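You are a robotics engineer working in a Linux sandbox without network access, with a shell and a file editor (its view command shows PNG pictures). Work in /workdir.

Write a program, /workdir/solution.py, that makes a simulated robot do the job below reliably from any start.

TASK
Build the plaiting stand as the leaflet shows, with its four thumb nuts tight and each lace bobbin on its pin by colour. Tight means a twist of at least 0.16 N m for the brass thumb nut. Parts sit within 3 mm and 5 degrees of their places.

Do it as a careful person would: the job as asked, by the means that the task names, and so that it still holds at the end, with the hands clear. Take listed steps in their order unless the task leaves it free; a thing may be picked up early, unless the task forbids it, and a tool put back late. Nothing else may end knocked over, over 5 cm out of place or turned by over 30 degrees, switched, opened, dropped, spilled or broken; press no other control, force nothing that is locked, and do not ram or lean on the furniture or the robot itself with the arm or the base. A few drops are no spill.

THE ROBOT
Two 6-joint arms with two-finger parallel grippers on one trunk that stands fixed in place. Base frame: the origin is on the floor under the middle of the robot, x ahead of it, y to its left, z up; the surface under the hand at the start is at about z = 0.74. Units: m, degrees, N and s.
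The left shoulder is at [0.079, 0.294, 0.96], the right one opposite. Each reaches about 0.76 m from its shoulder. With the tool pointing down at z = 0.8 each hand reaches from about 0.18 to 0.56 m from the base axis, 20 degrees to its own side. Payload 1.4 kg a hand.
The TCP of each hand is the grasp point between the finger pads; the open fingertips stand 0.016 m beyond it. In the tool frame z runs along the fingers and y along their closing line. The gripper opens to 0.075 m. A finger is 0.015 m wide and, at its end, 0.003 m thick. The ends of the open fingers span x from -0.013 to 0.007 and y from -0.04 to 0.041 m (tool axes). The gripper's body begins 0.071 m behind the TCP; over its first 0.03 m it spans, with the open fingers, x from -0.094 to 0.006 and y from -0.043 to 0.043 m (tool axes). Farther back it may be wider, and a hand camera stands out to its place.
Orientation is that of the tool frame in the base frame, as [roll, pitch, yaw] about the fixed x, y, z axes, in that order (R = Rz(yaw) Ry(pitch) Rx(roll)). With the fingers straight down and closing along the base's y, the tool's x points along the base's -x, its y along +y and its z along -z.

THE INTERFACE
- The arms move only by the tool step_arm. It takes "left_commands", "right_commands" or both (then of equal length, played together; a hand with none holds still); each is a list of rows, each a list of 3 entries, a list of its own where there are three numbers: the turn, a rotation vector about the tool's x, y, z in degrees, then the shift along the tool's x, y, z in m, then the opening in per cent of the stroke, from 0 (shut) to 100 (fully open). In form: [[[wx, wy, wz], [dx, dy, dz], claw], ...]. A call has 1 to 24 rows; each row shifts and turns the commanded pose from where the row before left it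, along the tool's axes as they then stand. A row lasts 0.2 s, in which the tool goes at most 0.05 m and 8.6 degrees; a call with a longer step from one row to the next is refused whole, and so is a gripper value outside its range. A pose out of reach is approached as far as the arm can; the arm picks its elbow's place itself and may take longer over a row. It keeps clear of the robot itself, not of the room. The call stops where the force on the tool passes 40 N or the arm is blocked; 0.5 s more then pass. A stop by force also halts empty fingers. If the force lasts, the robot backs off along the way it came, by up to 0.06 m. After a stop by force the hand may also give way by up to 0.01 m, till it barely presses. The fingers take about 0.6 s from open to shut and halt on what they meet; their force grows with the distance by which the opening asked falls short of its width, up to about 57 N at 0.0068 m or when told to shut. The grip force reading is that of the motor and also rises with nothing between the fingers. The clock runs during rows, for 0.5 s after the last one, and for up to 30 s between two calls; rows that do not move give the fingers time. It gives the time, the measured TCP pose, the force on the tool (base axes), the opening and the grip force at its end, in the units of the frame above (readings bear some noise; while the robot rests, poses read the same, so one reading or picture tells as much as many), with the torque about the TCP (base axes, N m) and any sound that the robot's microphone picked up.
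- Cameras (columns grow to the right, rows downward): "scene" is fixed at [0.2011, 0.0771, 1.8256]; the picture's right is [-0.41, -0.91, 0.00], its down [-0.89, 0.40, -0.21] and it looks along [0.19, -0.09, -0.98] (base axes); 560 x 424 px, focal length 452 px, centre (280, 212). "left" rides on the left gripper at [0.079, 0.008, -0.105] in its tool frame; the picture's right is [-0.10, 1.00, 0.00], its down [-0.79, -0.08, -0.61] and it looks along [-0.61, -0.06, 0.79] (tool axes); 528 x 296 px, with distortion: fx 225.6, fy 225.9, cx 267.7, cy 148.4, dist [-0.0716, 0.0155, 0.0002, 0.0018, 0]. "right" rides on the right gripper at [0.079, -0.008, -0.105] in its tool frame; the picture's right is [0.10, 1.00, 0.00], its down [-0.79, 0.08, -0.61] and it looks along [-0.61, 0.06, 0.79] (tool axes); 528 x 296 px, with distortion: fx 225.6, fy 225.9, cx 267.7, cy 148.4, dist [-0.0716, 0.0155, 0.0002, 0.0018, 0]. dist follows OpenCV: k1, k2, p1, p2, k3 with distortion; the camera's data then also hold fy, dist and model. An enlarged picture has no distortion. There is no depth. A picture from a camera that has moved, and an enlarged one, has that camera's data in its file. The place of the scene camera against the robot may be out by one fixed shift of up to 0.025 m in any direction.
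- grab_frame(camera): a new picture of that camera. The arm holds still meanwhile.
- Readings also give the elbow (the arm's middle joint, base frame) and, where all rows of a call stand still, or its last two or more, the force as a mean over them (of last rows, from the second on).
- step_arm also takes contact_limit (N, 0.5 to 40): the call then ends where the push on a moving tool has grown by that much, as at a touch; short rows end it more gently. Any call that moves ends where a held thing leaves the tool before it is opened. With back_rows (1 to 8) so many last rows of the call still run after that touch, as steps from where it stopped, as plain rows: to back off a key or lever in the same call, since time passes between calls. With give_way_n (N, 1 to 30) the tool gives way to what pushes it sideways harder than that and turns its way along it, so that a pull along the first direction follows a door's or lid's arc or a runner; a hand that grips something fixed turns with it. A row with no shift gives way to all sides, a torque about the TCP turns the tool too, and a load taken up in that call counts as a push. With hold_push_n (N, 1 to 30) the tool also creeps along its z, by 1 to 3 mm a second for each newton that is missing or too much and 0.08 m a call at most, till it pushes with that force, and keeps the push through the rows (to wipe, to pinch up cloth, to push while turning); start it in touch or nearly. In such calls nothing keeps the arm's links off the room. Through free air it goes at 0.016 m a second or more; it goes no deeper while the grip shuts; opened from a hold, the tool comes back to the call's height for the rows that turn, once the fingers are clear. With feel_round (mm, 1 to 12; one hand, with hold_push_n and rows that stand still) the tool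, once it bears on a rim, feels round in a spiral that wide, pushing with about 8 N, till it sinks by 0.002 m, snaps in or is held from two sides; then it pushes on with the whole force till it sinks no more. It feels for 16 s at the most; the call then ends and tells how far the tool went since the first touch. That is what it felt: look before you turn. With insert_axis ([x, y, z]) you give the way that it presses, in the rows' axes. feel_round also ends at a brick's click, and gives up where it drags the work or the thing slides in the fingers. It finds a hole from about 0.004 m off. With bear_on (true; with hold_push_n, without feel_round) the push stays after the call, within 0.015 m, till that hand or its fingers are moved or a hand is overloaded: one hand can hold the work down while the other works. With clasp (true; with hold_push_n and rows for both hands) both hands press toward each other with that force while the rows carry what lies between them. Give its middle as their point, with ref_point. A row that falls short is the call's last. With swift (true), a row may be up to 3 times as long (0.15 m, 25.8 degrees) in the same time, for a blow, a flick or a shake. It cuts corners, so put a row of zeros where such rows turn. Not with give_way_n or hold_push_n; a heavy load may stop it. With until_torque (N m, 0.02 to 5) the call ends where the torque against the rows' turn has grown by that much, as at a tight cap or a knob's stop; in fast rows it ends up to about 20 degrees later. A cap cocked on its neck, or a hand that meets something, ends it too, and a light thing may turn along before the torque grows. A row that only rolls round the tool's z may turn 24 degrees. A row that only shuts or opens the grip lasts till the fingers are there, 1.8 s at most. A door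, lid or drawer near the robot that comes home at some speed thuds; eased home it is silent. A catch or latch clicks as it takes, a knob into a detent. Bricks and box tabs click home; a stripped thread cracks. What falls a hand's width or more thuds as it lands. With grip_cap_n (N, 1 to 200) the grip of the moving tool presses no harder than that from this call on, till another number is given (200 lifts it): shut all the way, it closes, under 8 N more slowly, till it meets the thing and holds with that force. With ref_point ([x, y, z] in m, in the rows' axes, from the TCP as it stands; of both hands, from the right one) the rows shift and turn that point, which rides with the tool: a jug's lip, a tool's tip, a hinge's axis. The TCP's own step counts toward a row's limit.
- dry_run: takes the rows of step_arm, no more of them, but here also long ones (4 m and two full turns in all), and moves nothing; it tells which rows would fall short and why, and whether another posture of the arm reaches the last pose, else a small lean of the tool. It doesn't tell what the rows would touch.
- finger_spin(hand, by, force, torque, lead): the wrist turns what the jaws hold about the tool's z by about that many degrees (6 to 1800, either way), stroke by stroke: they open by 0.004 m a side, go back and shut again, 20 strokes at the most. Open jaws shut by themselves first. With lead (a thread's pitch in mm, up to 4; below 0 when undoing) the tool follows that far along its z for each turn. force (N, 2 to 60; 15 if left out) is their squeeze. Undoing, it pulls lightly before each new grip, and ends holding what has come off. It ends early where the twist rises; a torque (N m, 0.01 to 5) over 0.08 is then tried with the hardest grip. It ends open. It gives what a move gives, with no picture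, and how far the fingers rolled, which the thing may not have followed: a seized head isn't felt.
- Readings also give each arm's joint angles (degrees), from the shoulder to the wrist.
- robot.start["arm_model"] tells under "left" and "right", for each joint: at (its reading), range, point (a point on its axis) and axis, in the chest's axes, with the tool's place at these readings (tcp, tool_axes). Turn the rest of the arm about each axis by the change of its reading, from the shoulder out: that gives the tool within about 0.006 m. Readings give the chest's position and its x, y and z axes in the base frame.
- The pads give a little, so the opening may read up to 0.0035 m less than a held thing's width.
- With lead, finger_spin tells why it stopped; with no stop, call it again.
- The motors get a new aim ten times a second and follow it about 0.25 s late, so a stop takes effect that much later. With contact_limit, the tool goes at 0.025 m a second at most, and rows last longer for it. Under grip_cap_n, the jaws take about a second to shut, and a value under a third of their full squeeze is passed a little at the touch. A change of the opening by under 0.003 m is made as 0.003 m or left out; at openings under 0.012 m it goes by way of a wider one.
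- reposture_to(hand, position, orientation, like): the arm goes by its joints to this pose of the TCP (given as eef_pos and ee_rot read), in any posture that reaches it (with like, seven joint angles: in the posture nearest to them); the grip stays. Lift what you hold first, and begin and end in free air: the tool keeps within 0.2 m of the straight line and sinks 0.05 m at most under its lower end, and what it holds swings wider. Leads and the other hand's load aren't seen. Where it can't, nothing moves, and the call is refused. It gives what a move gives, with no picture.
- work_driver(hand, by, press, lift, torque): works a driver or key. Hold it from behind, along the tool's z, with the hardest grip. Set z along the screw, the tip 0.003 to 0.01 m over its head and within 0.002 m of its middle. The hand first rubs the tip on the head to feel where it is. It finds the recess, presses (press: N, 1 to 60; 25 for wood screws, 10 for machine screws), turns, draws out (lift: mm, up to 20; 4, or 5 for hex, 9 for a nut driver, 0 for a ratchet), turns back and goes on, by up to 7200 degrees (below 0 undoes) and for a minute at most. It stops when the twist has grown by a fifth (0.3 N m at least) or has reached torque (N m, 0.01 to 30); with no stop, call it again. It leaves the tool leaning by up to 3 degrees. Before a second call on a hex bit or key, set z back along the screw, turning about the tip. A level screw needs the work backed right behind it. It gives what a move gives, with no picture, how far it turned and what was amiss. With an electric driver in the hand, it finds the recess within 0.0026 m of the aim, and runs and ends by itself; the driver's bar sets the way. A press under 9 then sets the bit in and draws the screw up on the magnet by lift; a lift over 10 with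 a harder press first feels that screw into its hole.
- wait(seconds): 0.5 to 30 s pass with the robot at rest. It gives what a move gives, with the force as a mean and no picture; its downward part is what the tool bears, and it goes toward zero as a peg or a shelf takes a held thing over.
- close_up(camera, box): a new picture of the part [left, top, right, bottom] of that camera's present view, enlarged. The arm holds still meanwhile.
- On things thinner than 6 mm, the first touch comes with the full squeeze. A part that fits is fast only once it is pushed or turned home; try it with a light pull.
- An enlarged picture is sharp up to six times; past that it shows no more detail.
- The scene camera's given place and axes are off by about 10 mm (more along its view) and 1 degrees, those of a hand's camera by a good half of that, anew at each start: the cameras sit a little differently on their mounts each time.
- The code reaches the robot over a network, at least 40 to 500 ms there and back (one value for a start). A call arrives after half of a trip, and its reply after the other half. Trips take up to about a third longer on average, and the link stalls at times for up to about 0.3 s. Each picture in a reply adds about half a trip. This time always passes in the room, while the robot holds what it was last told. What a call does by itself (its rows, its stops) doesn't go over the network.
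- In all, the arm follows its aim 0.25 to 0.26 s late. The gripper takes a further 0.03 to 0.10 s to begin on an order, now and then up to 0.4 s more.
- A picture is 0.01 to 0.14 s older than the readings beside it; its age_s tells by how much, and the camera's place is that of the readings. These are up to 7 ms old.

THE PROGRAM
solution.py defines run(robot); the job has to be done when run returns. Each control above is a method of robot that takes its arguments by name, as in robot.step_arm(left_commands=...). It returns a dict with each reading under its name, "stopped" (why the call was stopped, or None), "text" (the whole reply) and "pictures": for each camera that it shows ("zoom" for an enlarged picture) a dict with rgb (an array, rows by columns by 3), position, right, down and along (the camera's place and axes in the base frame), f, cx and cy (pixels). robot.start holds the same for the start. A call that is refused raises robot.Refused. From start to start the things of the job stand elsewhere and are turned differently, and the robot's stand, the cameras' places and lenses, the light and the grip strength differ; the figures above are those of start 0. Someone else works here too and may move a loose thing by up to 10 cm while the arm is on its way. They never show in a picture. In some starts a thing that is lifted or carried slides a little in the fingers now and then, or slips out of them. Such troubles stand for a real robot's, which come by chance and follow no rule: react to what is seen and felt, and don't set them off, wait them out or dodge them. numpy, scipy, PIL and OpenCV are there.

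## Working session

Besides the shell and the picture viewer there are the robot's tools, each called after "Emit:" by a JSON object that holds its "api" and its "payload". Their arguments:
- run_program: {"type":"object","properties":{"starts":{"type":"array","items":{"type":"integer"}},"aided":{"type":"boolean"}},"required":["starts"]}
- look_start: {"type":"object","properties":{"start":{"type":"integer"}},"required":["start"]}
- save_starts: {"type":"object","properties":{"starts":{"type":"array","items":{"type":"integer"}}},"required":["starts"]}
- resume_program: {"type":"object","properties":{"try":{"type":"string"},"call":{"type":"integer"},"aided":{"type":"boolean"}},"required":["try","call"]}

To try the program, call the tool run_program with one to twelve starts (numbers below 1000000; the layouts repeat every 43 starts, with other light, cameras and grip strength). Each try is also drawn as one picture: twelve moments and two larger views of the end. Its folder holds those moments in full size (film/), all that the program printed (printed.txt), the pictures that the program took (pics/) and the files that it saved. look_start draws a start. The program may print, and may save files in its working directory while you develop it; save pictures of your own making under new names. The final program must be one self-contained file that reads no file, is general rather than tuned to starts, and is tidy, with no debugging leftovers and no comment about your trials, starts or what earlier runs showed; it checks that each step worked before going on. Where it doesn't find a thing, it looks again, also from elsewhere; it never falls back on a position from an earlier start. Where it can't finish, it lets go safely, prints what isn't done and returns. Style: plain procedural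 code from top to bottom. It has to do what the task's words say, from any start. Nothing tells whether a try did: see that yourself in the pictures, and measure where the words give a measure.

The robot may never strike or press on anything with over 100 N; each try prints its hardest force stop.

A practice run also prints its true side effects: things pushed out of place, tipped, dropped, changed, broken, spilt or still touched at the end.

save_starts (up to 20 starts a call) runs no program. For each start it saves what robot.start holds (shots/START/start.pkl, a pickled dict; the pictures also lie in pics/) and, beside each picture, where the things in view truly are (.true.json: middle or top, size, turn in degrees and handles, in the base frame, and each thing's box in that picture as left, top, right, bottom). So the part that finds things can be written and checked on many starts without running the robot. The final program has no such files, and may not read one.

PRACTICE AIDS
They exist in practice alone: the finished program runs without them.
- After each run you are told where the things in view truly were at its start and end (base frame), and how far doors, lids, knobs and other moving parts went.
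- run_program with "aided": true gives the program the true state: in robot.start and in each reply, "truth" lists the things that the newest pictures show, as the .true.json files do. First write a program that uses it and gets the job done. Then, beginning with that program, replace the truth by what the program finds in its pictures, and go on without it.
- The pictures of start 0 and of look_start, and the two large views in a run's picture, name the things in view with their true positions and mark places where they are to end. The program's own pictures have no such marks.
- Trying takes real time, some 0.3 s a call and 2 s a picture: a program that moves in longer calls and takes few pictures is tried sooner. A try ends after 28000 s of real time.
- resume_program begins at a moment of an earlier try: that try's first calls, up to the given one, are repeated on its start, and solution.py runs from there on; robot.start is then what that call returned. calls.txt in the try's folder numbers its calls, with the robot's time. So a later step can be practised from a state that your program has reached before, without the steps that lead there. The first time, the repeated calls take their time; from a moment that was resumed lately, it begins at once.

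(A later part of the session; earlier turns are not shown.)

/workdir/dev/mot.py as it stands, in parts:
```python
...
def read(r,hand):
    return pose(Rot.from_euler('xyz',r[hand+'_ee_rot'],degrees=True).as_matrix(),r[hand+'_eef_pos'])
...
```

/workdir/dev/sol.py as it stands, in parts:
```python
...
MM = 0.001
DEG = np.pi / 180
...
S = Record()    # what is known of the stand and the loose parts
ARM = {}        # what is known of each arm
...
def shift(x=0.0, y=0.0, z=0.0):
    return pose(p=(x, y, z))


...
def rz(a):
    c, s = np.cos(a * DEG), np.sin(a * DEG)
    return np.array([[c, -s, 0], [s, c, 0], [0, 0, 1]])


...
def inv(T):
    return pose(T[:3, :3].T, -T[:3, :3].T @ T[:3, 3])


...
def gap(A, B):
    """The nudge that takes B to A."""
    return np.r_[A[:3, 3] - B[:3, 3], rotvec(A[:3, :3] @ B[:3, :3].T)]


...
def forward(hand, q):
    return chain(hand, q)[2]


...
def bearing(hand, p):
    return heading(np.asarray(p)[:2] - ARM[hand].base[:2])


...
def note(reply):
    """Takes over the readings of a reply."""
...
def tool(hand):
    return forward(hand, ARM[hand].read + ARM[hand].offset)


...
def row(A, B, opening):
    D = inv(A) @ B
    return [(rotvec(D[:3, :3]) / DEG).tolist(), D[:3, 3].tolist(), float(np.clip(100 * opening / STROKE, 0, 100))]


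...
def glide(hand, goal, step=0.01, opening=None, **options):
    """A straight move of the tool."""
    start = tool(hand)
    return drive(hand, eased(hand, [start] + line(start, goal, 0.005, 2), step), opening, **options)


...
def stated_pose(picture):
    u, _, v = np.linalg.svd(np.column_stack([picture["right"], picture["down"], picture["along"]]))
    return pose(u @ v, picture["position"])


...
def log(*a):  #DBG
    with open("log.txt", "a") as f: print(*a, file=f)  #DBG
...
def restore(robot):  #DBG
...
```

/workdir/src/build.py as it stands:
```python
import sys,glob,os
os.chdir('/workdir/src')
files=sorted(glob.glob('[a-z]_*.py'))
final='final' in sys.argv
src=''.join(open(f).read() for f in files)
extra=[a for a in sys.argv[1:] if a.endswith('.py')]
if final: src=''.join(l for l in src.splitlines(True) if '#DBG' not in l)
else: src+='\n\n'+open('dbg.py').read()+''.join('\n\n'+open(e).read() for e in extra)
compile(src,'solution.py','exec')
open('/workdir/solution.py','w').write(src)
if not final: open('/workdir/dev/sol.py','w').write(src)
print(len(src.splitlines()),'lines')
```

Emit:
{"api": "resume_program", "payload": {"try": "013_start17", "call": 82}}

```text
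start 17: the program crashed; ended at 245 s after 72 calls; force stops 0; side effects: plait weight1 is still touched; picture: runs/015_start17/film.png
truly, at the start (base frame, m): plaiting stand foot middle [0.445, 0.065, 0.784], turned -90.0 degrees; brass counterweight middle [0.259, -0.048, 0.76], turned 125.0 degrees; brass counterweight middle [0.322, -0.097, 0.76], turned -17.0 degrees; stand leg middle [0.53, -0.08, 0.823], turned -90.0 degrees; stand leg middle [0.53, -0.132, 0.823], turned -90.0 degrees; stand leg middle [0.53, -0.184, 0.823], turned -90.0 degrees; stand leg middle [0.53, -0.236, 0.823], turned -90.0 degrees; round stand top middle [0.47, 0.295, 0.784], turned -90.0 degrees; white lace guide middle [0.3, 0.12, 0.764], turned -90.0 degrees; red lace bobbin middle [0.375, -0.127, 0.771], turned -90.0 degrees; red lace bobbin middle [0.445, -0.184, 0.771], turned -90.0 degrees; black lace bobbin middle [0.454, -0.054, 0.771], turned 41.0 degrees; black lace bobbin middle [0.395, -0.335, 0.757], turned 179.0 degrees; teal lace bobbin middle [0.449, -0.288, 0.771], turned 92.0 degrees; teal lace bobbin middle [0.375, -0.07, 0.771], turned -90.0 degrees; orange lace bobbin middle [0.351, -0.173, 0.771], turned 96.0 degrees
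truly, at the end (base frame, m): plaiting stand foot middle [0.445, 0.065, 0.784], turned -90.0 degrees; brass counterweight middle [0.259, -0.048, 0.76], turned 125.0 degrees; brass counterweight middle [0.447, 0.069, 0.847], turned 13.0 degrees; stand leg middle [0.53, -0.08, 0.823], turned -90.0 degrees; stand leg middle [0.53, -0.132, 0.823], turned -90.0 degrees; stand leg middle [0.53, -0.184, 0.823], turned -90.0 degrees; stand leg middle [0.53, -0.236, 0.823], turned -90.0 degrees; round stand top middle [0.47, 0.295, 0.784], turned -90.0 degrees; white lace guide middle [0.3, 0.12, 0.764], turned -90.0 degrees; red lace bobbin middle [0.375, -0.127, 0.771], turned -90.0 degrees; red lace bobbin middle [0.445, -0.184, 0.771], turned -90.0 degrees; black lace bobbin middle [0.454, -0.054, 0.771], turned 41.0 degrees; black lace bobbin middle [0.395, -0.335, 0.757], turned 179.0 degrees; teal lace bobbin middle [0.449, -0.288, 0.771], turned 92.0 degrees; teal lace bobbin middle [0.375, -0.07, 0.771], turned -90.0 degrees; orange lace bobbin middle [0.351, -0.173, 0.771], turned 96.0 degrees
Traceback (most recent call last):
  File "solution.py", line 1361, in run
    go([q+a*W for a in pat])
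    ~~^^^^^^^^^^^^^^^^^^^^^^
  File "solution.py", line 1353, in go
    note(S.robot.step_arm(**{hand+'_commands':rows}))
         ~~~~~~~~~~~~~~~~^^^^^^^^^^^^^^^^^^^^^^^^^^^
  File "solution.py", line 1327, in call
    self.n += 1; return getattr(self.robot, name)(**k)  #DBG
                        ~~~~~~~~~~~~~~~~~~~~~~~~~^^^^^
Refused: row 2 steps farther than a row can; nothing moved
```

```bash
cd /workdir/runs; cat 015_start17/log.txt | cut -c1-220
```

```text
restored /workdir/runs/013_start17/ck/82_hover.pkl
   still moving left [-0.4  0.3 -0.3]
   still moving left [-0.1  0.7 -0.2]
   still moving left [-0.2  0.7 -0.4]
   still moving left [-0.5  0.6 -0.2]
   still moving left [-0.5  0.6 -0.3]
   still moving left [-0.2  0.7 -0.1]
   still moving left [-0.5  0.3 -0.4]
   still moving left [-0.6  0.4 -0.4]
   still moving left [-0.2  1.  -0.2]
A mean [0.5 0.8 3.4] std [1.24 1.01 1.81] q [-0.14 -0.5   0.07 -0.   -0.09  0.03] [0.14 0.25 0.46 0.29 0.09 0.15] seen [-1.39 -1.61 -0.7 ] [0.08 0.14 0.12]
B mean [0.6 1.2 2.9] std [0.62 0.61 1.11] q [-0.22 -0.2  -0.32  0.32 -0.22 -0.1 ] [0.08 0.19 0.3  0.25 0.1  0.12] seen 0.0 0.0
C mean [1.3 1.6 3.1] std [1.23 0.39 0.8 ] q [-0.28 -0.15 -0.44  0.28 -0.26 -0.15] [0.06 0.21 0.49 0.36 0.09 0.1 ] seen 0.0 0.0
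   still moving left [-0.2  0.5 -0.3]
   still moving left [-0.5  0.5 -0.3]
   still moving left [-0.4  0.5 -0.2]
   still moving left [-0.3  0.7 -0.1]
   still moving left [-0.5  0.4 -0.5]
   still moving left [-0.5  0.5 -0.1]
   still moving left [-0.3  0.6 -0.1]
D mean [-0.9  0.5 -0.6] std [0.87 0.51 1.61] q [-0.08 -0.02  0.17  0.01 -0.08 -0.13] [0.06 0.2  0.3  0.21 0.06 0.1 ] seen [-0.86 -0.92 -0.4 ] [0.33 0.59 0.13]
```

```bash
cd /workdir/src && cat > exp/c4.py <<'E'
def run(robot):
    restore(robot)
    hand='left'; arm=ARM[hand]
    glide(hand,shift(z=0.01)@tool(hand),0.01)
    cur=[arm.aim.copy()]; rng=np.random.default_rng(1)
    def go(qs):
        rows=[]
        for q in qs: rows.append(row(forward(hand,cur[0]),forward(hand,q),0)); cur[0]=np.array(q)
        note(S.robot.step_arm(**{hand+'_commands':rows}))
    go([arm.read.copy()]*3); q0=arm.read.copy()
    note(S.robot.wait(seconds=2)); a=tool(hand)
    for i in range(2):
        g=S.robot.close_up(camera=hand,box=[100,50,400,220]); log('keys',list(g),list(g['pictures']['zoom']),g['pictures']['zoom']['right']) if i==0 else 0
        log('pic-read',(gap(stated_pose(g['pictures']['zoom'])@inv(arm.given_mount),forward(hand,arm.read))/np.repeat([MM,DEG],3)).round(2))
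    W=np.array([0,0,0,1,1,0.])
    pats={'P1':[-1.2,-1.2,-.7,-.2,.2,.2,.2,0],'P2':[-1.5,-1.5,.2,.2,.2,0],'P3':[-3,-3,-1.5,.2,.2,.2,0],'P4':[-3,-3,-2,-1,0,.2,.2,0],
          'P5':[.9*(1-k/12)*(-1)**k for k in range(12)]+[0],'P6':[1.4*(1-k/22)*(-1)**k for k in range(22)]+[0],'P7':[1.5,-1.3,1.1,-.9,.7,-.5,0]}
    for name,pat in pats.items():
        res=[];qs=[]
        for i in range(8):
            d=rng.uniform(-.6,.6,6)*W; want=arm.read*(1-W)+(q0+d)*W
            go([q0+d+a*W for a in pat]); T=forward(hand,want)
            res.append(rz(-bearing(hand,T[:3,3]))@gap(forward(hand,arm.read),T)[:3]/MM); qs.append(arm.read-want)
        log(name,'mean',np.mean(res,0).round(1),'std',np.std(res,0).round(2),'q',np.mean(qs,0).round(2),np.std(qs,0).round(2))
    for rows in (1,2,4,4):
        go([q0]*2); a=arm.read.copy(); base=cur[0].copy()
        for step in (1.7,0.3,0.3,-2.8):
            go([cur[0]+np.array([0,step,0,0,0,0])*(k+1)/rows for k in range(rows)])
            arc=a.copy(); arc[1]=arm.read[1]
            log('j2',rows,step,(arm.read-a).round(2),'off arc',(rz(-bearing(hand,T[:3,3]))@gap(forward(hand,arm.read),forward(hand,arc))[:3]/MM).round(1)) if step>1 or step<0 else 0
E
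python3 build.py exp/c4.py
```

```text
1374 lines
```

Emit:
{"api": "resume_program", "payload": {"try": "013_start17", "call": 82}}

```text
start 17: the program ran to its end; ended at 327 s after 81 calls; force stops 0; side effects: plait weight1 is still touched; picture: runs/016_start17/film.png
truly, at the start (base frame, m): plaiting stand foot middle [0.445, 0.065, 0.784], turned -90.0 degrees; brass counterweight middle [0.259, -0.048, 0.76], turned 125.0 degrees; brass counterweight middle [0.322, -0.097, 0.76], turned -17.0 degrees; stand leg middle [0.53, -0.08, 0.823], turned -90.0 degrees; stand leg middle [0.53, -0.132, 0.823], turned -90.0 degrees; stand leg middle [0.53, -0.184, 0.823], turned -90.0 degrees; stand leg middle [0.53, -0.236, 0.823], turned -90.0 degrees; round stand top middle [0.47, 0.295, 0.784], turned -90.0 degrees; white lace guide middle [0.3, 0.12, 0.764], turned -90.0 degrees; red lace bobbin middle [0.375, -0.127, 0.771], turned -90.0 degrees; red lace bobbin middle [0.445, -0.184, 0.771], turned -90.0 degrees; black lace bobbin middle [0.454, -0.054, 0.771], turned 41.0 degrees; black lace bobbin middle [0.395, -0.335, 0.757], turned 179.0 degrees; teal lace bobbin middle [0.449, -0.288, 0.771], turned 92.0 degrees; teal lace bobbin middle [0.375, -0.07, 0.771], turned -90.0 degrees; orange lace bobbin middle [0.351, -0.173, 0.771], turned 96.0 degrees
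truly, at the end (base frame, m): plaiting stand foot middle [0.445, 0.065, 0.784], turned -90.0 degrees; brass counterweight middle [0.259, -0.048, 0.76], turned 125.0 degrees; brass counterweight middle [0.448, 0.067, 0.842], turned 14.0 degrees; stand leg middle [0.53, -0.08, 0.823], turned -90.0 degrees; stand leg middle [0.53, -0.132, 0.823], turned -90.0 degrees; stand leg middle [0.53, -0.184, 0.823], turned -90.0 degrees; stand leg middle [0.53, -0.236, 0.823], turned -90.0 degrees; round stand top middle [0.47, 0.295, 0.784], turned -90.0 degrees; white lace guide middle [0.3, 0.12, 0.764], turned -90.0 degrees; red lace bobbin middle [0.375, -0.127, 0.771], turned -90.0 degrees; red lace bobbin middle [0.445, -0.184, 0.771], turned -90.0 degrees; black lace bobbin middle [0.454, -0.054, 0.771], turned 41.0 degrees; black lace bobbin middle [0.395, -0.335, 0.757], turned 179.0 degrees; teal lace bobbin middle [0.449, -0.288, 0.771], turned 92.0 degrees; teal lace bobbin middle [0.375, -0.07, 0.771], turned -90.0 degrees; orange lace bobbin middle [0.351, -0.173, 0.771], turned 96.0 degrees
```

```bash
cd /workdir/runs; cat 016_start17/log.txt | cut -c1-260
```

```text
restored /workdir/runs/013_start17/ck/82_hover.pkl
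keys ['stopped', 'text', '1.66 times; it has an f, cx and cy of its own', 'pictures'] ['position', 'right', 'down', 'along', 'f', 'cx', 'cy', 'age_s', 'rgb'] [ 0.5048  0.8632 -0.0035]
pic-read [-0.6   0.27 -0.1   0.02 -0.03  0.06]
pic-read [-0.5   0.27 -0.1   0.02 -0.03  0.06]
P1 mean [-0.8 -1.   0.2] std [1.16 0.58 1.21] q [ 0.01 -0.   -0.04  0.25 -0.32  0.02] [0.09 0.04 0.25 0.3  0.09 0.08]
P2 mean [-1.2 -0.6  0.2] std [0.59 0.68 0.56] q [-0.02  0.   -0.04  0.32 -0.26 -0.03] [0.09 0.05 0.12 0.2  0.08 0.16]
P3 mean [-1.4 -0.7 -0.1] std [1.58 0.59 1.77] q [ 0.03 -0.    0.02  0.3  -0.15  0.02] [0.09 0.05 0.42 0.36 0.11 0.07]
P4 mean [-1.  -0.6  0.1] std [1.39 0.31 1.09] q [-0.02  0.03 -0.08  0.32 -0.26 -0.01] [0.05 0.04 0.28 0.25 0.09 0.09]
P5 mean [-2.3 -0.5  0.1] std [1.02 0.45 1.03] q [ 0.    0.   -0.03  0.56 -0.14  0.  ] [0.06 0.08 0.31 0.23 0.11 0.19]
P6 mean [-3.4 -0.5 -0.2] std [1.44 0.48 1.54] q [-0.01  0.02  0.    0.78 -0.18 -0.02] [0.05 0.08 0.41 0.19 0.11 0.15]
P7 mean [-3.5 -0.8  0.1] std [1.24 0.51 1.32] q [-0.    0.02 -0.07  0.89 -0.27  0.02] [0.06 0.07 0.36 0.21 0.07 0.09]
j2 1 1.7 [ 0.01  0.57  0.21 -0.08  0.03  0.03] off arc [-0.8 -0.1 -0.9]
j2 1 -2.8 [-0.06  0.86 -0.18  0.45  0.29  0.06] off arc [-1.   1.2  0.7]
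j2 2 1.7 [ 0.1   0.2   0.11 -0.39  0.21 -0.  ] off arc [ 1.1 -0.2 -0.5]
j2 2 -2.8 [ 0.05 -0.3   0.43 -0.31  0.13  0.05] off arc [-0.9 -0.1 -1.8]
j2 4 1.7 [ 0.13  0.83 -0.46  0.53 -0.01 -0.05] off arc [ 0.1 -1.   2. ]
j2 4 -2.8 [ 0.06  0.68 -0.71  0.33  0.06 -0.04] off arc [ 2.3 -0.2  3. ]
j2 4 1.7 [0.14 0.17 0.34 0.01 0.15 0.05] off arc [-1.8 -0.7 -1.5]
j2 4 -2.8 [ 0.04 -0.43 -0.    0.04  0.15  0.03] off arc [-0.2  0.1 -0. ]
```

```bash
cd /workdir/src && cat > exp/c5.py <<'E'
def run(robot):
    restore(robot)
    hand='left'; arm=ARM[hand]
    glide(hand,shift(z=0.01)@tool(hand),0.01)
    cur=[arm.aim.copy()]; q0=arm.aim.copy(); p0=forward(hand,q0)
    def go(qs,tag):
        rows=[]
        for q in qs: rows.append(row(forward(hand,cur[0]),forward(hand,q),0)); cur[0]=np.array(q)
        t=S.reply['time_s']; r=note(S.robot.step_arm(**{hand+'_commands':rows}))
        log(f"{tag:5s} {r['time_s']-t:.1f}",' '.join(f"{x:4.0f}" for x in 100*(arm.read-cur[0])),'|',' '.join(f"{x:.1f}" for x in np.delete(r[hand+'_joint angles'],2)),'|',' '.join(f"{x:4.1f}" for x in gap(forward(hand,arm.read),p0)[:3]/MM))
    E=np.eye(6)
    for i in range(2): go([q0]*10,'zero')
    for i in range(4): go([q0+a*E[4] for a in (-2,-2,0,0)],'j5')
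    for i in range(5): go([q0+a*E[3] for a in (-2,-2,0,0)],'j4')
    for i in range(5): go([q0+a*E[3] for a in (1.5,-1.3,1.1,-.9,.7,-.5,0)],'j4d')
    for i in range(4): go([q0+a*E[3] for a in (-2,-2,0,0)],'j4')
    for i in range(4): go([q0+a*E[1] for a in (-3,-3,-3,-2,-1,0,0)],'j2')
    for i in range(4): go([q0+a*E[2] for a in (-3,-3,-3,-2,-1,0,0)],'j3')
    for i in range(4): go([q0+a*(E[1]+E[2]+E[3]) for a in (-2,-3,-3,-2.5,-2,-1.5,-1,-.5,0,0)],'234')
E
python3 build.py exp/c5.py
```

```text
1363 lines
```

Emit:
{"api": "resume_program", "payload": {"try": "013_start17", "call": 82}}

```text
start 17: the program ran to its end; ended at 208 s after 33 calls; force stops 0; side effects: plait weight1 is still touched; picture: runs/017_start17/film.png
truly, at the start (base frame, m): plaiting stand foot middle [0.445, 0.065, 0.784], turned -90.0 degrees; brass counterweight middle [0.259, -0.048, 0.76], turned 125.0 degrees; brass counterweight middle [0.322, -0.097, 0.76], turned -17.0 degrees; stand leg middle [0.53, -0.08, 0.823], turned -90.0 degrees; stand leg middle [0.53, -0.132, 0.823], turned -90.0 degrees; stand leg middle [0.53, -0.184, 0.823], turned -90.0 degrees; stand leg middle [0.53, -0.236, 0.823], turned -90.0 degrees; round stand top middle [0.47, 0.295, 0.784], turned -90.0 degrees; white lace guide middle [0.3, 0.12, 0.764], turned -90.0 degrees; red lace bobbin middle [0.375, -0.127, 0.771], turned -90.0 degrees; red lace bobbin middle [0.445, -0.184, 0.771], turned -90.0 degrees; black lace bobbin middle [0.454, -0.054, 0.771], turned 41.0 degrees; black lace bobbin middle [0.395, -0.335, 0.757], turned 179.0 degrees; teal lace bobbin middle [0.449, -0.288, 0.771], turned 92.0 degrees; teal lace bobbin middle [0.375, -0.07, 0.771], turned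 -90.0 degrees; orange lace bobbin middle [0.351, -0.173, 0.771], turned 96.0 degrees
truly, at the end (base frame, m): plaiting stand foot middle [0.445, 0.065, 0.784], turned -90.0 degrees; brass counterweight middle [0.259, -0.048, 0.76], turned 125.0 degrees; brass counterweight middle [0.453, 0.063, 0.856], turned 13.0 degrees; stand leg middle [0.53, -0.08, 0.823], turned -90.0 degrees; stand leg middle [0.53, -0.132, 0.823], turned -90.0 degrees; stand leg middle [0.53, -0.184, 0.823], turned -90.0 degrees; stand leg middle [0.53, -0.236, 0.823], turned -90.0 degrees; round stand top middle [0.47, 0.295, 0.784], turned -90.0 degrees; white lace guide middle [0.3, 0.12, 0.764], turned -90.0 degrees; red lace bobbin middle [0.375, -0.127, 0.771], turned -90.0 degrees; red lace bobbin middle [0.445, -0.184, 0.771], turned -90.0 degrees; black lace bobbin middle [0.454, -0.054, 0.771], turned 41.0 degrees; black lace bobbin middle [0.395, -0.335, 0.757], turned 179.0 degrees; teal lace bobbin middle [0.449, -0.288, 0.771], turned 92.0 degrees; teal lace bobbin middle [0.375, -0.07, 0.771], turned -90.0 degrees; orange lace bobbin middle [0.351, -0.173, 0.771], turned 96.0 degrees
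```

```bash
cd /workdir/runs; cat 017_start17/log.txt | cut -c1-260
```

```text
restored /workdir/runs/013_start17/ck/82_hover.pkl
zero  2.7    3   68   37  -31   -2    3 | 31.0 42.9 73.0 53.8 90.0 6.4 | -1.7  0.7 -6.6
zero  2.6    3   61   41  -38   -1    3 | 31.0 42.9 73.0 53.8 90.0 6.4 | -1.5  0.6 -6.3
j5    1.5    6   62  -37    3  -46    6 | 31.0 42.9 72.3 54.1 89.5 6.3 | -0.4 -1.9 -3.0
j5    1.5    4   55  -47   12  -36    3 | 31.0 42.9 72.1 54.3 89.6 6.3 |  0.1 -1.6 -2.0
j5    1.4   -3   52  -44   21  -46    7 | 31.0 42.9 72.1 54.4 89.5 6.4 | -0.2 -1.2 -1.9
j5    1.4   -5   59  -51   40  -59    5 | 30.9 42.8 72.2 54.4 89.4 6.3 | -0.8 -1.1 -2.1
j4    1.5   -4   55  -41    5  -39  -15 | 30.9 42.8 72.3 54.1 89.6 6.2 |  0.4 -1.0 -2.3
j4    1.5    8   56  -37    4  -17   -3 | 31.1 42.7 72.4 54.1 89.8 6.3 |  0.1 -1.3 -2.5
j4    1.4   16   53  -24   -8  -14   15 | 31.1 42.7 72.5 54.0 89.8 6.4 | -0.4 -1.8 -2.9
j4    1.6    5   41  -39   10  -15    4 | 31.0 42.7 72.2 54.3 89.8 6.3 |  0.3 -1.1 -1.3
j4    1.5    8   46  -48   -6  -12    6 | 31.1 42.7 72.2 54.0 89.8 6.4 |  1.1 -1.8 -1.3
j4d   2.0   -5   43  -19  -12  -28  -16 | 31.0 42.6 72.5 54.0 89.7 6.1 |  0.5 -0.6 -2.3
j4d   2.1   -1   26  -65   51  -18  -12 | 31.0 42.5 72.0 54.6 89.8 6.2 |  0.4 -0.6  0.9
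j4d   2.0    0   25  -26   -8  -23   -1 | 31.0 42.4 72.5 54.0 89.8 6.3 |  0.7 -1.2 -0.7
j4d   2.3   15   20   33  -40   -7   -6 | 31.1 42.5 72.9 53.7 89.9 6.2 | -1.0 -0.9 -2.9
j4d   2.1   -0   21  -14   15  -17   -1 | 31.0 42.4 72.5 54.2 89.8 6.3 | -0.5 -0.2 -0.9
j4    1.5   -5   20  -34  -14  -20    4 | 30.9 42.5 72.3 54.0 89.8 6.3 |  1.6 -1.2  0.1
j4    1.5   -3   17  -27  -38  -18    4 | 30.9 42.4 72.3 53.8 89.7 6.3 |  2.2 -1.6 -0.0
j4    1.4   -4   24  -68  -25  -25    4 | 31.0 42.5 71.9 53.9 89.7 6.3 |  3.3 -2.5  1.3
j4    1.5   -0   24  -50  -12  -20   -2 | 31.0 42.5 72.1 54.0 89.7 6.3 |  2.0 -1.8  0.5
j2    2.1   -6  -83  -10  -27  -20    0 | 30.9 41.5 72.5 53.9 89.7 6.3 |  2.5 -1.6  6.7
j2    2.0    1  -86   -4  -29  -19    7 | 31.0 41.4 72.5 53.8 89.8 6.3 |  2.1 -2.0  6.7
j2    2.1    6  -62  -56    0   -8   12 | 31.1 41.6 72.1 54.1 89.9 6.4 |  2.9 -2.6  7.2
j2    2.0   -8  -84  -42   36  -34   -1 | 30.9 41.4 72.2 54.4 89.7 6.3 |  1.5 -1.3  8.2
j3    2.1  -13  -34 -130   55  -23   -6 | 30.9 41.9 71.3 54.7 89.7 6.2 |  4.3 -2.1  8.3
j3    2.1   -3   13 -115   44  -18   -6 | 31.0 42.3 71.6 54.4 89.8 6.2 |  3.1 -2.1  4.1
j3    2.0   -5   31 -192   72  -16   -8 | 30.9 42.5 70.9 54.7 89.8 6.2 |  5.2 -3.1  6.1
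j3    2.1    1   21  -32   -7  -22   -0 | 31.0 42.5 72.2 54.1 89.8 6.3 |  1.0 -1.4 -0.1
234   2.6   -2  -35 -116   22  -23  -16 | 31.0 41.9 71.5 54.3 89.8 6.2 |  4.5 -3.1  7.8
234   2.7   -3  -77  -24  -20  -30    3 | 31.0 41.5 72.5 53.8 89.7 6.3 |  2.5 -2.2  6.9
234   2.7  -11  -42  -85    7  -31   -4 | 30.8 41.8 71.8 54.2 89.6 6.2 |  4.0 -2.4  7.0
234   2.6  -12  -12 -134   -6  -43  -26 | 30.9 42.1 71.4 54.0 89.5 6.1 |  6.1 -3.7  6.9
```

```bash
cd /workdir/src; wc -l *.py exp/*.py; cat a_base.py
```

```text
  256 a_base.py
  270 b_vision.py
   12 build.py
  116 c_shapes.py
  136 d_world.py
   37 dbg.py
  131 e_calib.py
  200 f_find.py
  123 g_grip.py
   71 h_place.py
   28 exp/c1.py
   19 exp/c2.py
   21 exp/c3.py
   30 exp/c4.py
   19 exp/c5.py
   52 exp/photo.py
    6 exp/prep.py
   26 exp/survey.py
 1553 total
"""Builds the plaiting stand: weights, legs, top, thumb nuts, lace guide and bobbins.

Every part is found by fitting its outline to the hand cameras' pictures. The arms are first
calibrated on the stand's foot. While one hand sets a part, the other watches from the side.
Poses are 4 x 4 matrices in the base frame; shapes are written in millimetres.
"""
import functools
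import itertools
from types import SimpleNamespace as Record

import cv2
import numpy as np
from scipy.optimize import least_squares
from scipy.spatial import ConvexHull
from scipy.spatial.transform import Rotation

MM = 0.001
DEG = np.pi / 180
UP = np.array([0.0, 0.0, 1.0])
DOWN = np.diag([-1.0, 1.0, -1.0])
SIDE = {"left": 1.0, "right": -1.0}
OTHER = {"left": "right", "right": "left"}

S = Record()    # what is known of the stand and the loose parts
ARM = {}        # what is known of each arm


class Trouble(Exception):
    """A step did not work."""


# ---------------------------------------------------------------- poses

def pose(R=np.eye(3), p=(0, 0, 0)):
    T = np.eye(4)
    T[:3, :3], T[:3, 3] = R, p
    return T


def shift(x=0.0, y=0.0, z=0.0):
    return pose(p=(x, y, z))


def rx(a):
    c, s = np.cos(a * DEG), np.sin(a * DEG)
    return np.array([[1, 0, 0], [0, c, -s], [0, s, c]])


def ry(a):
    c, s = np.cos(a * DEG), np.sin(a * DEG)
    return np.array([[c, 0, s], [0, 1, 0], [-s, 0, c]])


def rz(a):
    c, s = np.cos(a * DEG), np.sin(a * DEG)
    return np.array([[c, -s, 0], [s, c, 0], [0, 0, 1]])


def turn(w):
    return cv2.Rodrigues(np.array(w, float))[0]


def rotvec(R):
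    return Rotation.from_matrix(R).as_rotvec()


def inv(T):
    return pose(T[:3, :3].T, -T[:3, :3].T @ T[:3, 3])


def act(T, P):
    return np.asarray(P, float) @ T[:3, :3].T + T[:3, 3]


def nudge(T, d):
    """T shifted by d[:3] and turned by d[3:] about its own origin, in base axes."""
    return pose(turn(d[3:]) @ T[:3, :3], T[:3, 3] + d[:3])


def gap(A, B):
    """The nudge that takes B to A."""
    return np.r_[A[:3, 3] - B[:3, 3], rotvec(A[:3, :3] @ B[:3, :3].T)]


def length(v):
    return float(np.linalg.norm(v))


def heading(v):
    return np.arctan2(v[1], v[0]) / DEG


def lean(T):
    return np.arccos(np.clip(T[2, 2], -1, 1)) / DEG


def tool_pose(p, yaw=0.0, tilt=0.0):
    """Fingers down, then tilted to point away along the heading yaw."""
    return pose(rz(yaw) @ ry(-tilt) @ DOWN, p)


# ---------------------------------------------------------------- kinematics

LIMITS = np.array([[-148, 173], [-88, 118], [22, 175], [-88, 88], [2, 178], [-118, 118.0]])
UPPER_ARM, FOREARM, WRIST, HAND = 0.264, np.array([0.245, 0, 0.06]), 0.074, np.array([0.044, 0, 0.1663])


def chain(hand, q):
    """Elbow, wrist and tool pose for the joint angles q."""
    s = SIDE[hand]
    R = rz(-s * q[0])
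    shoulder = ARM[hand].base + 0.02 * R[:, 0]
    R = R @ ry(q[1])
    elbow = shoulder + UPPER_ARM * R[:, 2]
    R = R @ ry(q[2] - 90)
    wrist = elbow + R @ FOREARM
    R = R @ ry(q[3] - 90)
    p = wrist - WRIST * R[:, 2]
    R = R @ rx(s * (q[4] - 90)) @ rz(s * q[5]) @ DOWN
    return elbow, wrist, pose(R, p + R @ HAND)


def forward(hand, q):
    return chain(hand, q)[2]


def joints(hand, T):
    """Joint angles for the tool pose T; beyond its reach the arm is taken as stretched."""
    s = SIDE[hand]
    w = T[:3, 3] - T[:3, :3] @ HAND - ARM[hand].base
    swing = heading(w)
    M = rz(-swing) @ T[:3, :3] @ DOWN
    pitch = np.arctan2(M[0, 2], M[2, 2]) / DEG
    roll = -np.arcsin(np.clip(M[1, 2], -1, 1)) / DEG
    spin = heading((ry(pitch) @ rx(roll)).T @ M[:, 0])
    r = np.hypot(w[0], w[1]) - 0.02 + WRIST * np.sin(pitch * DEG)
    z = w[2] + WRIST * np.cos(pitch * DEG)
    a, b, d = UPPER_ARM, length(FOREARM), max(np.hypot(r, z), 0.02)
    q2 = (np.arctan2(r, z) - np.arccos(np.clip((a * a + d * d - b * b) / (2 * a * d), -1, 1))) / DEG
    q3 = 180 - np.arccos(np.clip((a * a + b * b - d * d) / (2 * a * b), -1, 1)) / DEG + heading(FOREARM[[0, 2]])
    return np.array([-s * swing, q2, q3, pitch - q2 - q3 + 180, 90 + s * roll, s * spin])


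def room(hand, T):
    """Degrees left to the nearest joint limit at the tool pose T; below zero out of reach."""
    q = joints(hand, T) - ARM[hand].offset
    return min((q - LIMITS[:, 0]).min(), (LIMITS[:, 1] - q).min())


def bearing(hand, p):
    return heading(np.asarray(p)[:2] - ARM[hand].base[:2])


# ---------------------------------------------------------------- moving the arms

STICTION = np.array([0.15, 0.5, 0.3, 0.2, 0.15, 0.2])   # degrees by which each joint trails its aim
STROKE = 0.075


def note(reply):
    """Takes over the readings of a reply."""
    S.reply = reply
    for hand, arm in ARM.items():
        R = Rotation.from_euler("xyz", reply[hand + "_ee_rot"], degrees=True).as_matrix()
        arm.read = joints(hand, pose(R, reply[hand + "_eef_pos"]))
        arm.gap = reply[hand + "_finger_gap"]
    return reply


def tool(hand):
    return forward(hand, ARM[hand].read + ARM[hand].offset)


def camera(hand):
    return tool(hand) @ ARM[hand].mount


def row(A, B, opening):
    D = inv(A) @ B
    return [(rotvec(D[:3, :3]) / DEG).tolist(), D[:3, 3].tolist(), float(np.clip(100 * opening / STROKE, 0, 100))]


def drive(hand, path, opening=None, **options):
    """Plays tool poses as rows, each joint led by its stiction. Returns why it stopped, if it did."""
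    arm = ARM[hand]
    if opening is not None:
        arm.opening = opening
    last, aims, way = arm.read, [], np.zeros(6)
    for T in path:
        q = joints(hand, T) - arm.offset
        step = q - last
        if np.abs(step).max() > 1e-6:
            way = np.clip(step / (0.1 * np.abs(step).max() + 0.02), -1, 1)
        aims.append(q + STICTION * way)
        last = q
    rows, before = [], forward(hand, arm.aim)
    for q in aims:
        for T in line(before, forward(hand, q), 0.048, 8.3):
            rows.append(row(before, T, arm.opening))
            before = T
    for first in range(0, len(rows), 24):
        stopped = note(S.robot.step_arm(**{hand + "_commands": rows[first:first + 24]}, **options))["stopped"]
        if stopped:
            log("   stop:", hand, stopped)  #DBG
            arm.aim = arm.read.copy()
            return stopped
    aim = aims[-1] + 0.3 * np.abs(way) * (arm.read + STICTION * way - aims[-1])
    arm.aim = np.clip(aim, arm.read - STICTION - 0.6, arm.read + STICTION + 0.6)
    return None


def line(A, B, step=0.045, twist=8.0):
    d = gap(B, A)
    n = int(max(1, np.ceil(length(d[:3]) / step), np.ceil(length(d[3:]) / (twist * DEG))))
    return [nudge(A, d * k / n) for k in range(1, n + 1)]


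def swing(hand, A, B, step):
    """The way from A to B on which all joints turn evenly."""
    a, b = joints(hand, A), joints(hand, B)
    n = int(max(length(A[:3, 3] - B[:3, 3]) / step, np.abs(b - a).max() * 0.005 / step)) + 1
    return [forward(hand, a + (b - a) * k / n) for k in range(1, n + 1)]


def eased(hand, way, step):
    """Rows along the poses of way that gather speed, go step metres each, and slow down."""
    Q = np.array([joints(hand, T) for T in way])
    moved = np.linalg.norm(np.diff([T[:3, 3] for T in way], axis=0), axis=1)
    done = np.r_[0, np.cumsum(np.maximum(moved, np.abs(np.diff(Q, axis=0)).max(1) * 0.006) + 1e-9)]
    n = int(done[-1] / step) + (3 if done[-1] > step / 2 else 1)
    speed = np.minimum(np.minimum(np.arange(1, n + 1) / 2, np.arange(n, 0, -1) / 3), 1)
    return [forward(hand, [np.interp(d, done, q) for q in Q.T]) for d in done[-1] * np.cumsum(speed) / speed.sum()]


def glide(hand, goal, step=0.01, opening=None, **options):
    """A straight move of the tool."""
    start = tool(hand)
    return drive(hand, eased(hand, [start] + line(start, goal, 0.005, 2), step), opening, **options)


def stand_still(hand, rows=1, opening=None, **options):
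    arm = ARM[hand]
    if opening is not None:
        arm.opening = opening
    still = [row(np.eye(4), np.eye(4), arm.opening)] * rows
    return note(S.robot.step_arm(**{hand + "_commands": still}, **options))


def settle(hand, goal, across=1.0 * MM, upright=2.0 * MM, tries=5, point=np.zeros(3)):
    """Repeats a small move until the point of the tool is near enough to where goal puts it."""
    for _ in range(tries):
        miss = act(tool(hand), point) - act(goal, point)
        if length(miss[:2]) < across and abs(miss[2]) < upright and length(gap(tool(hand), goal)[3:]) < 1.2 * DEG:
            return True
        drive(hand, [goal])
    return False
```

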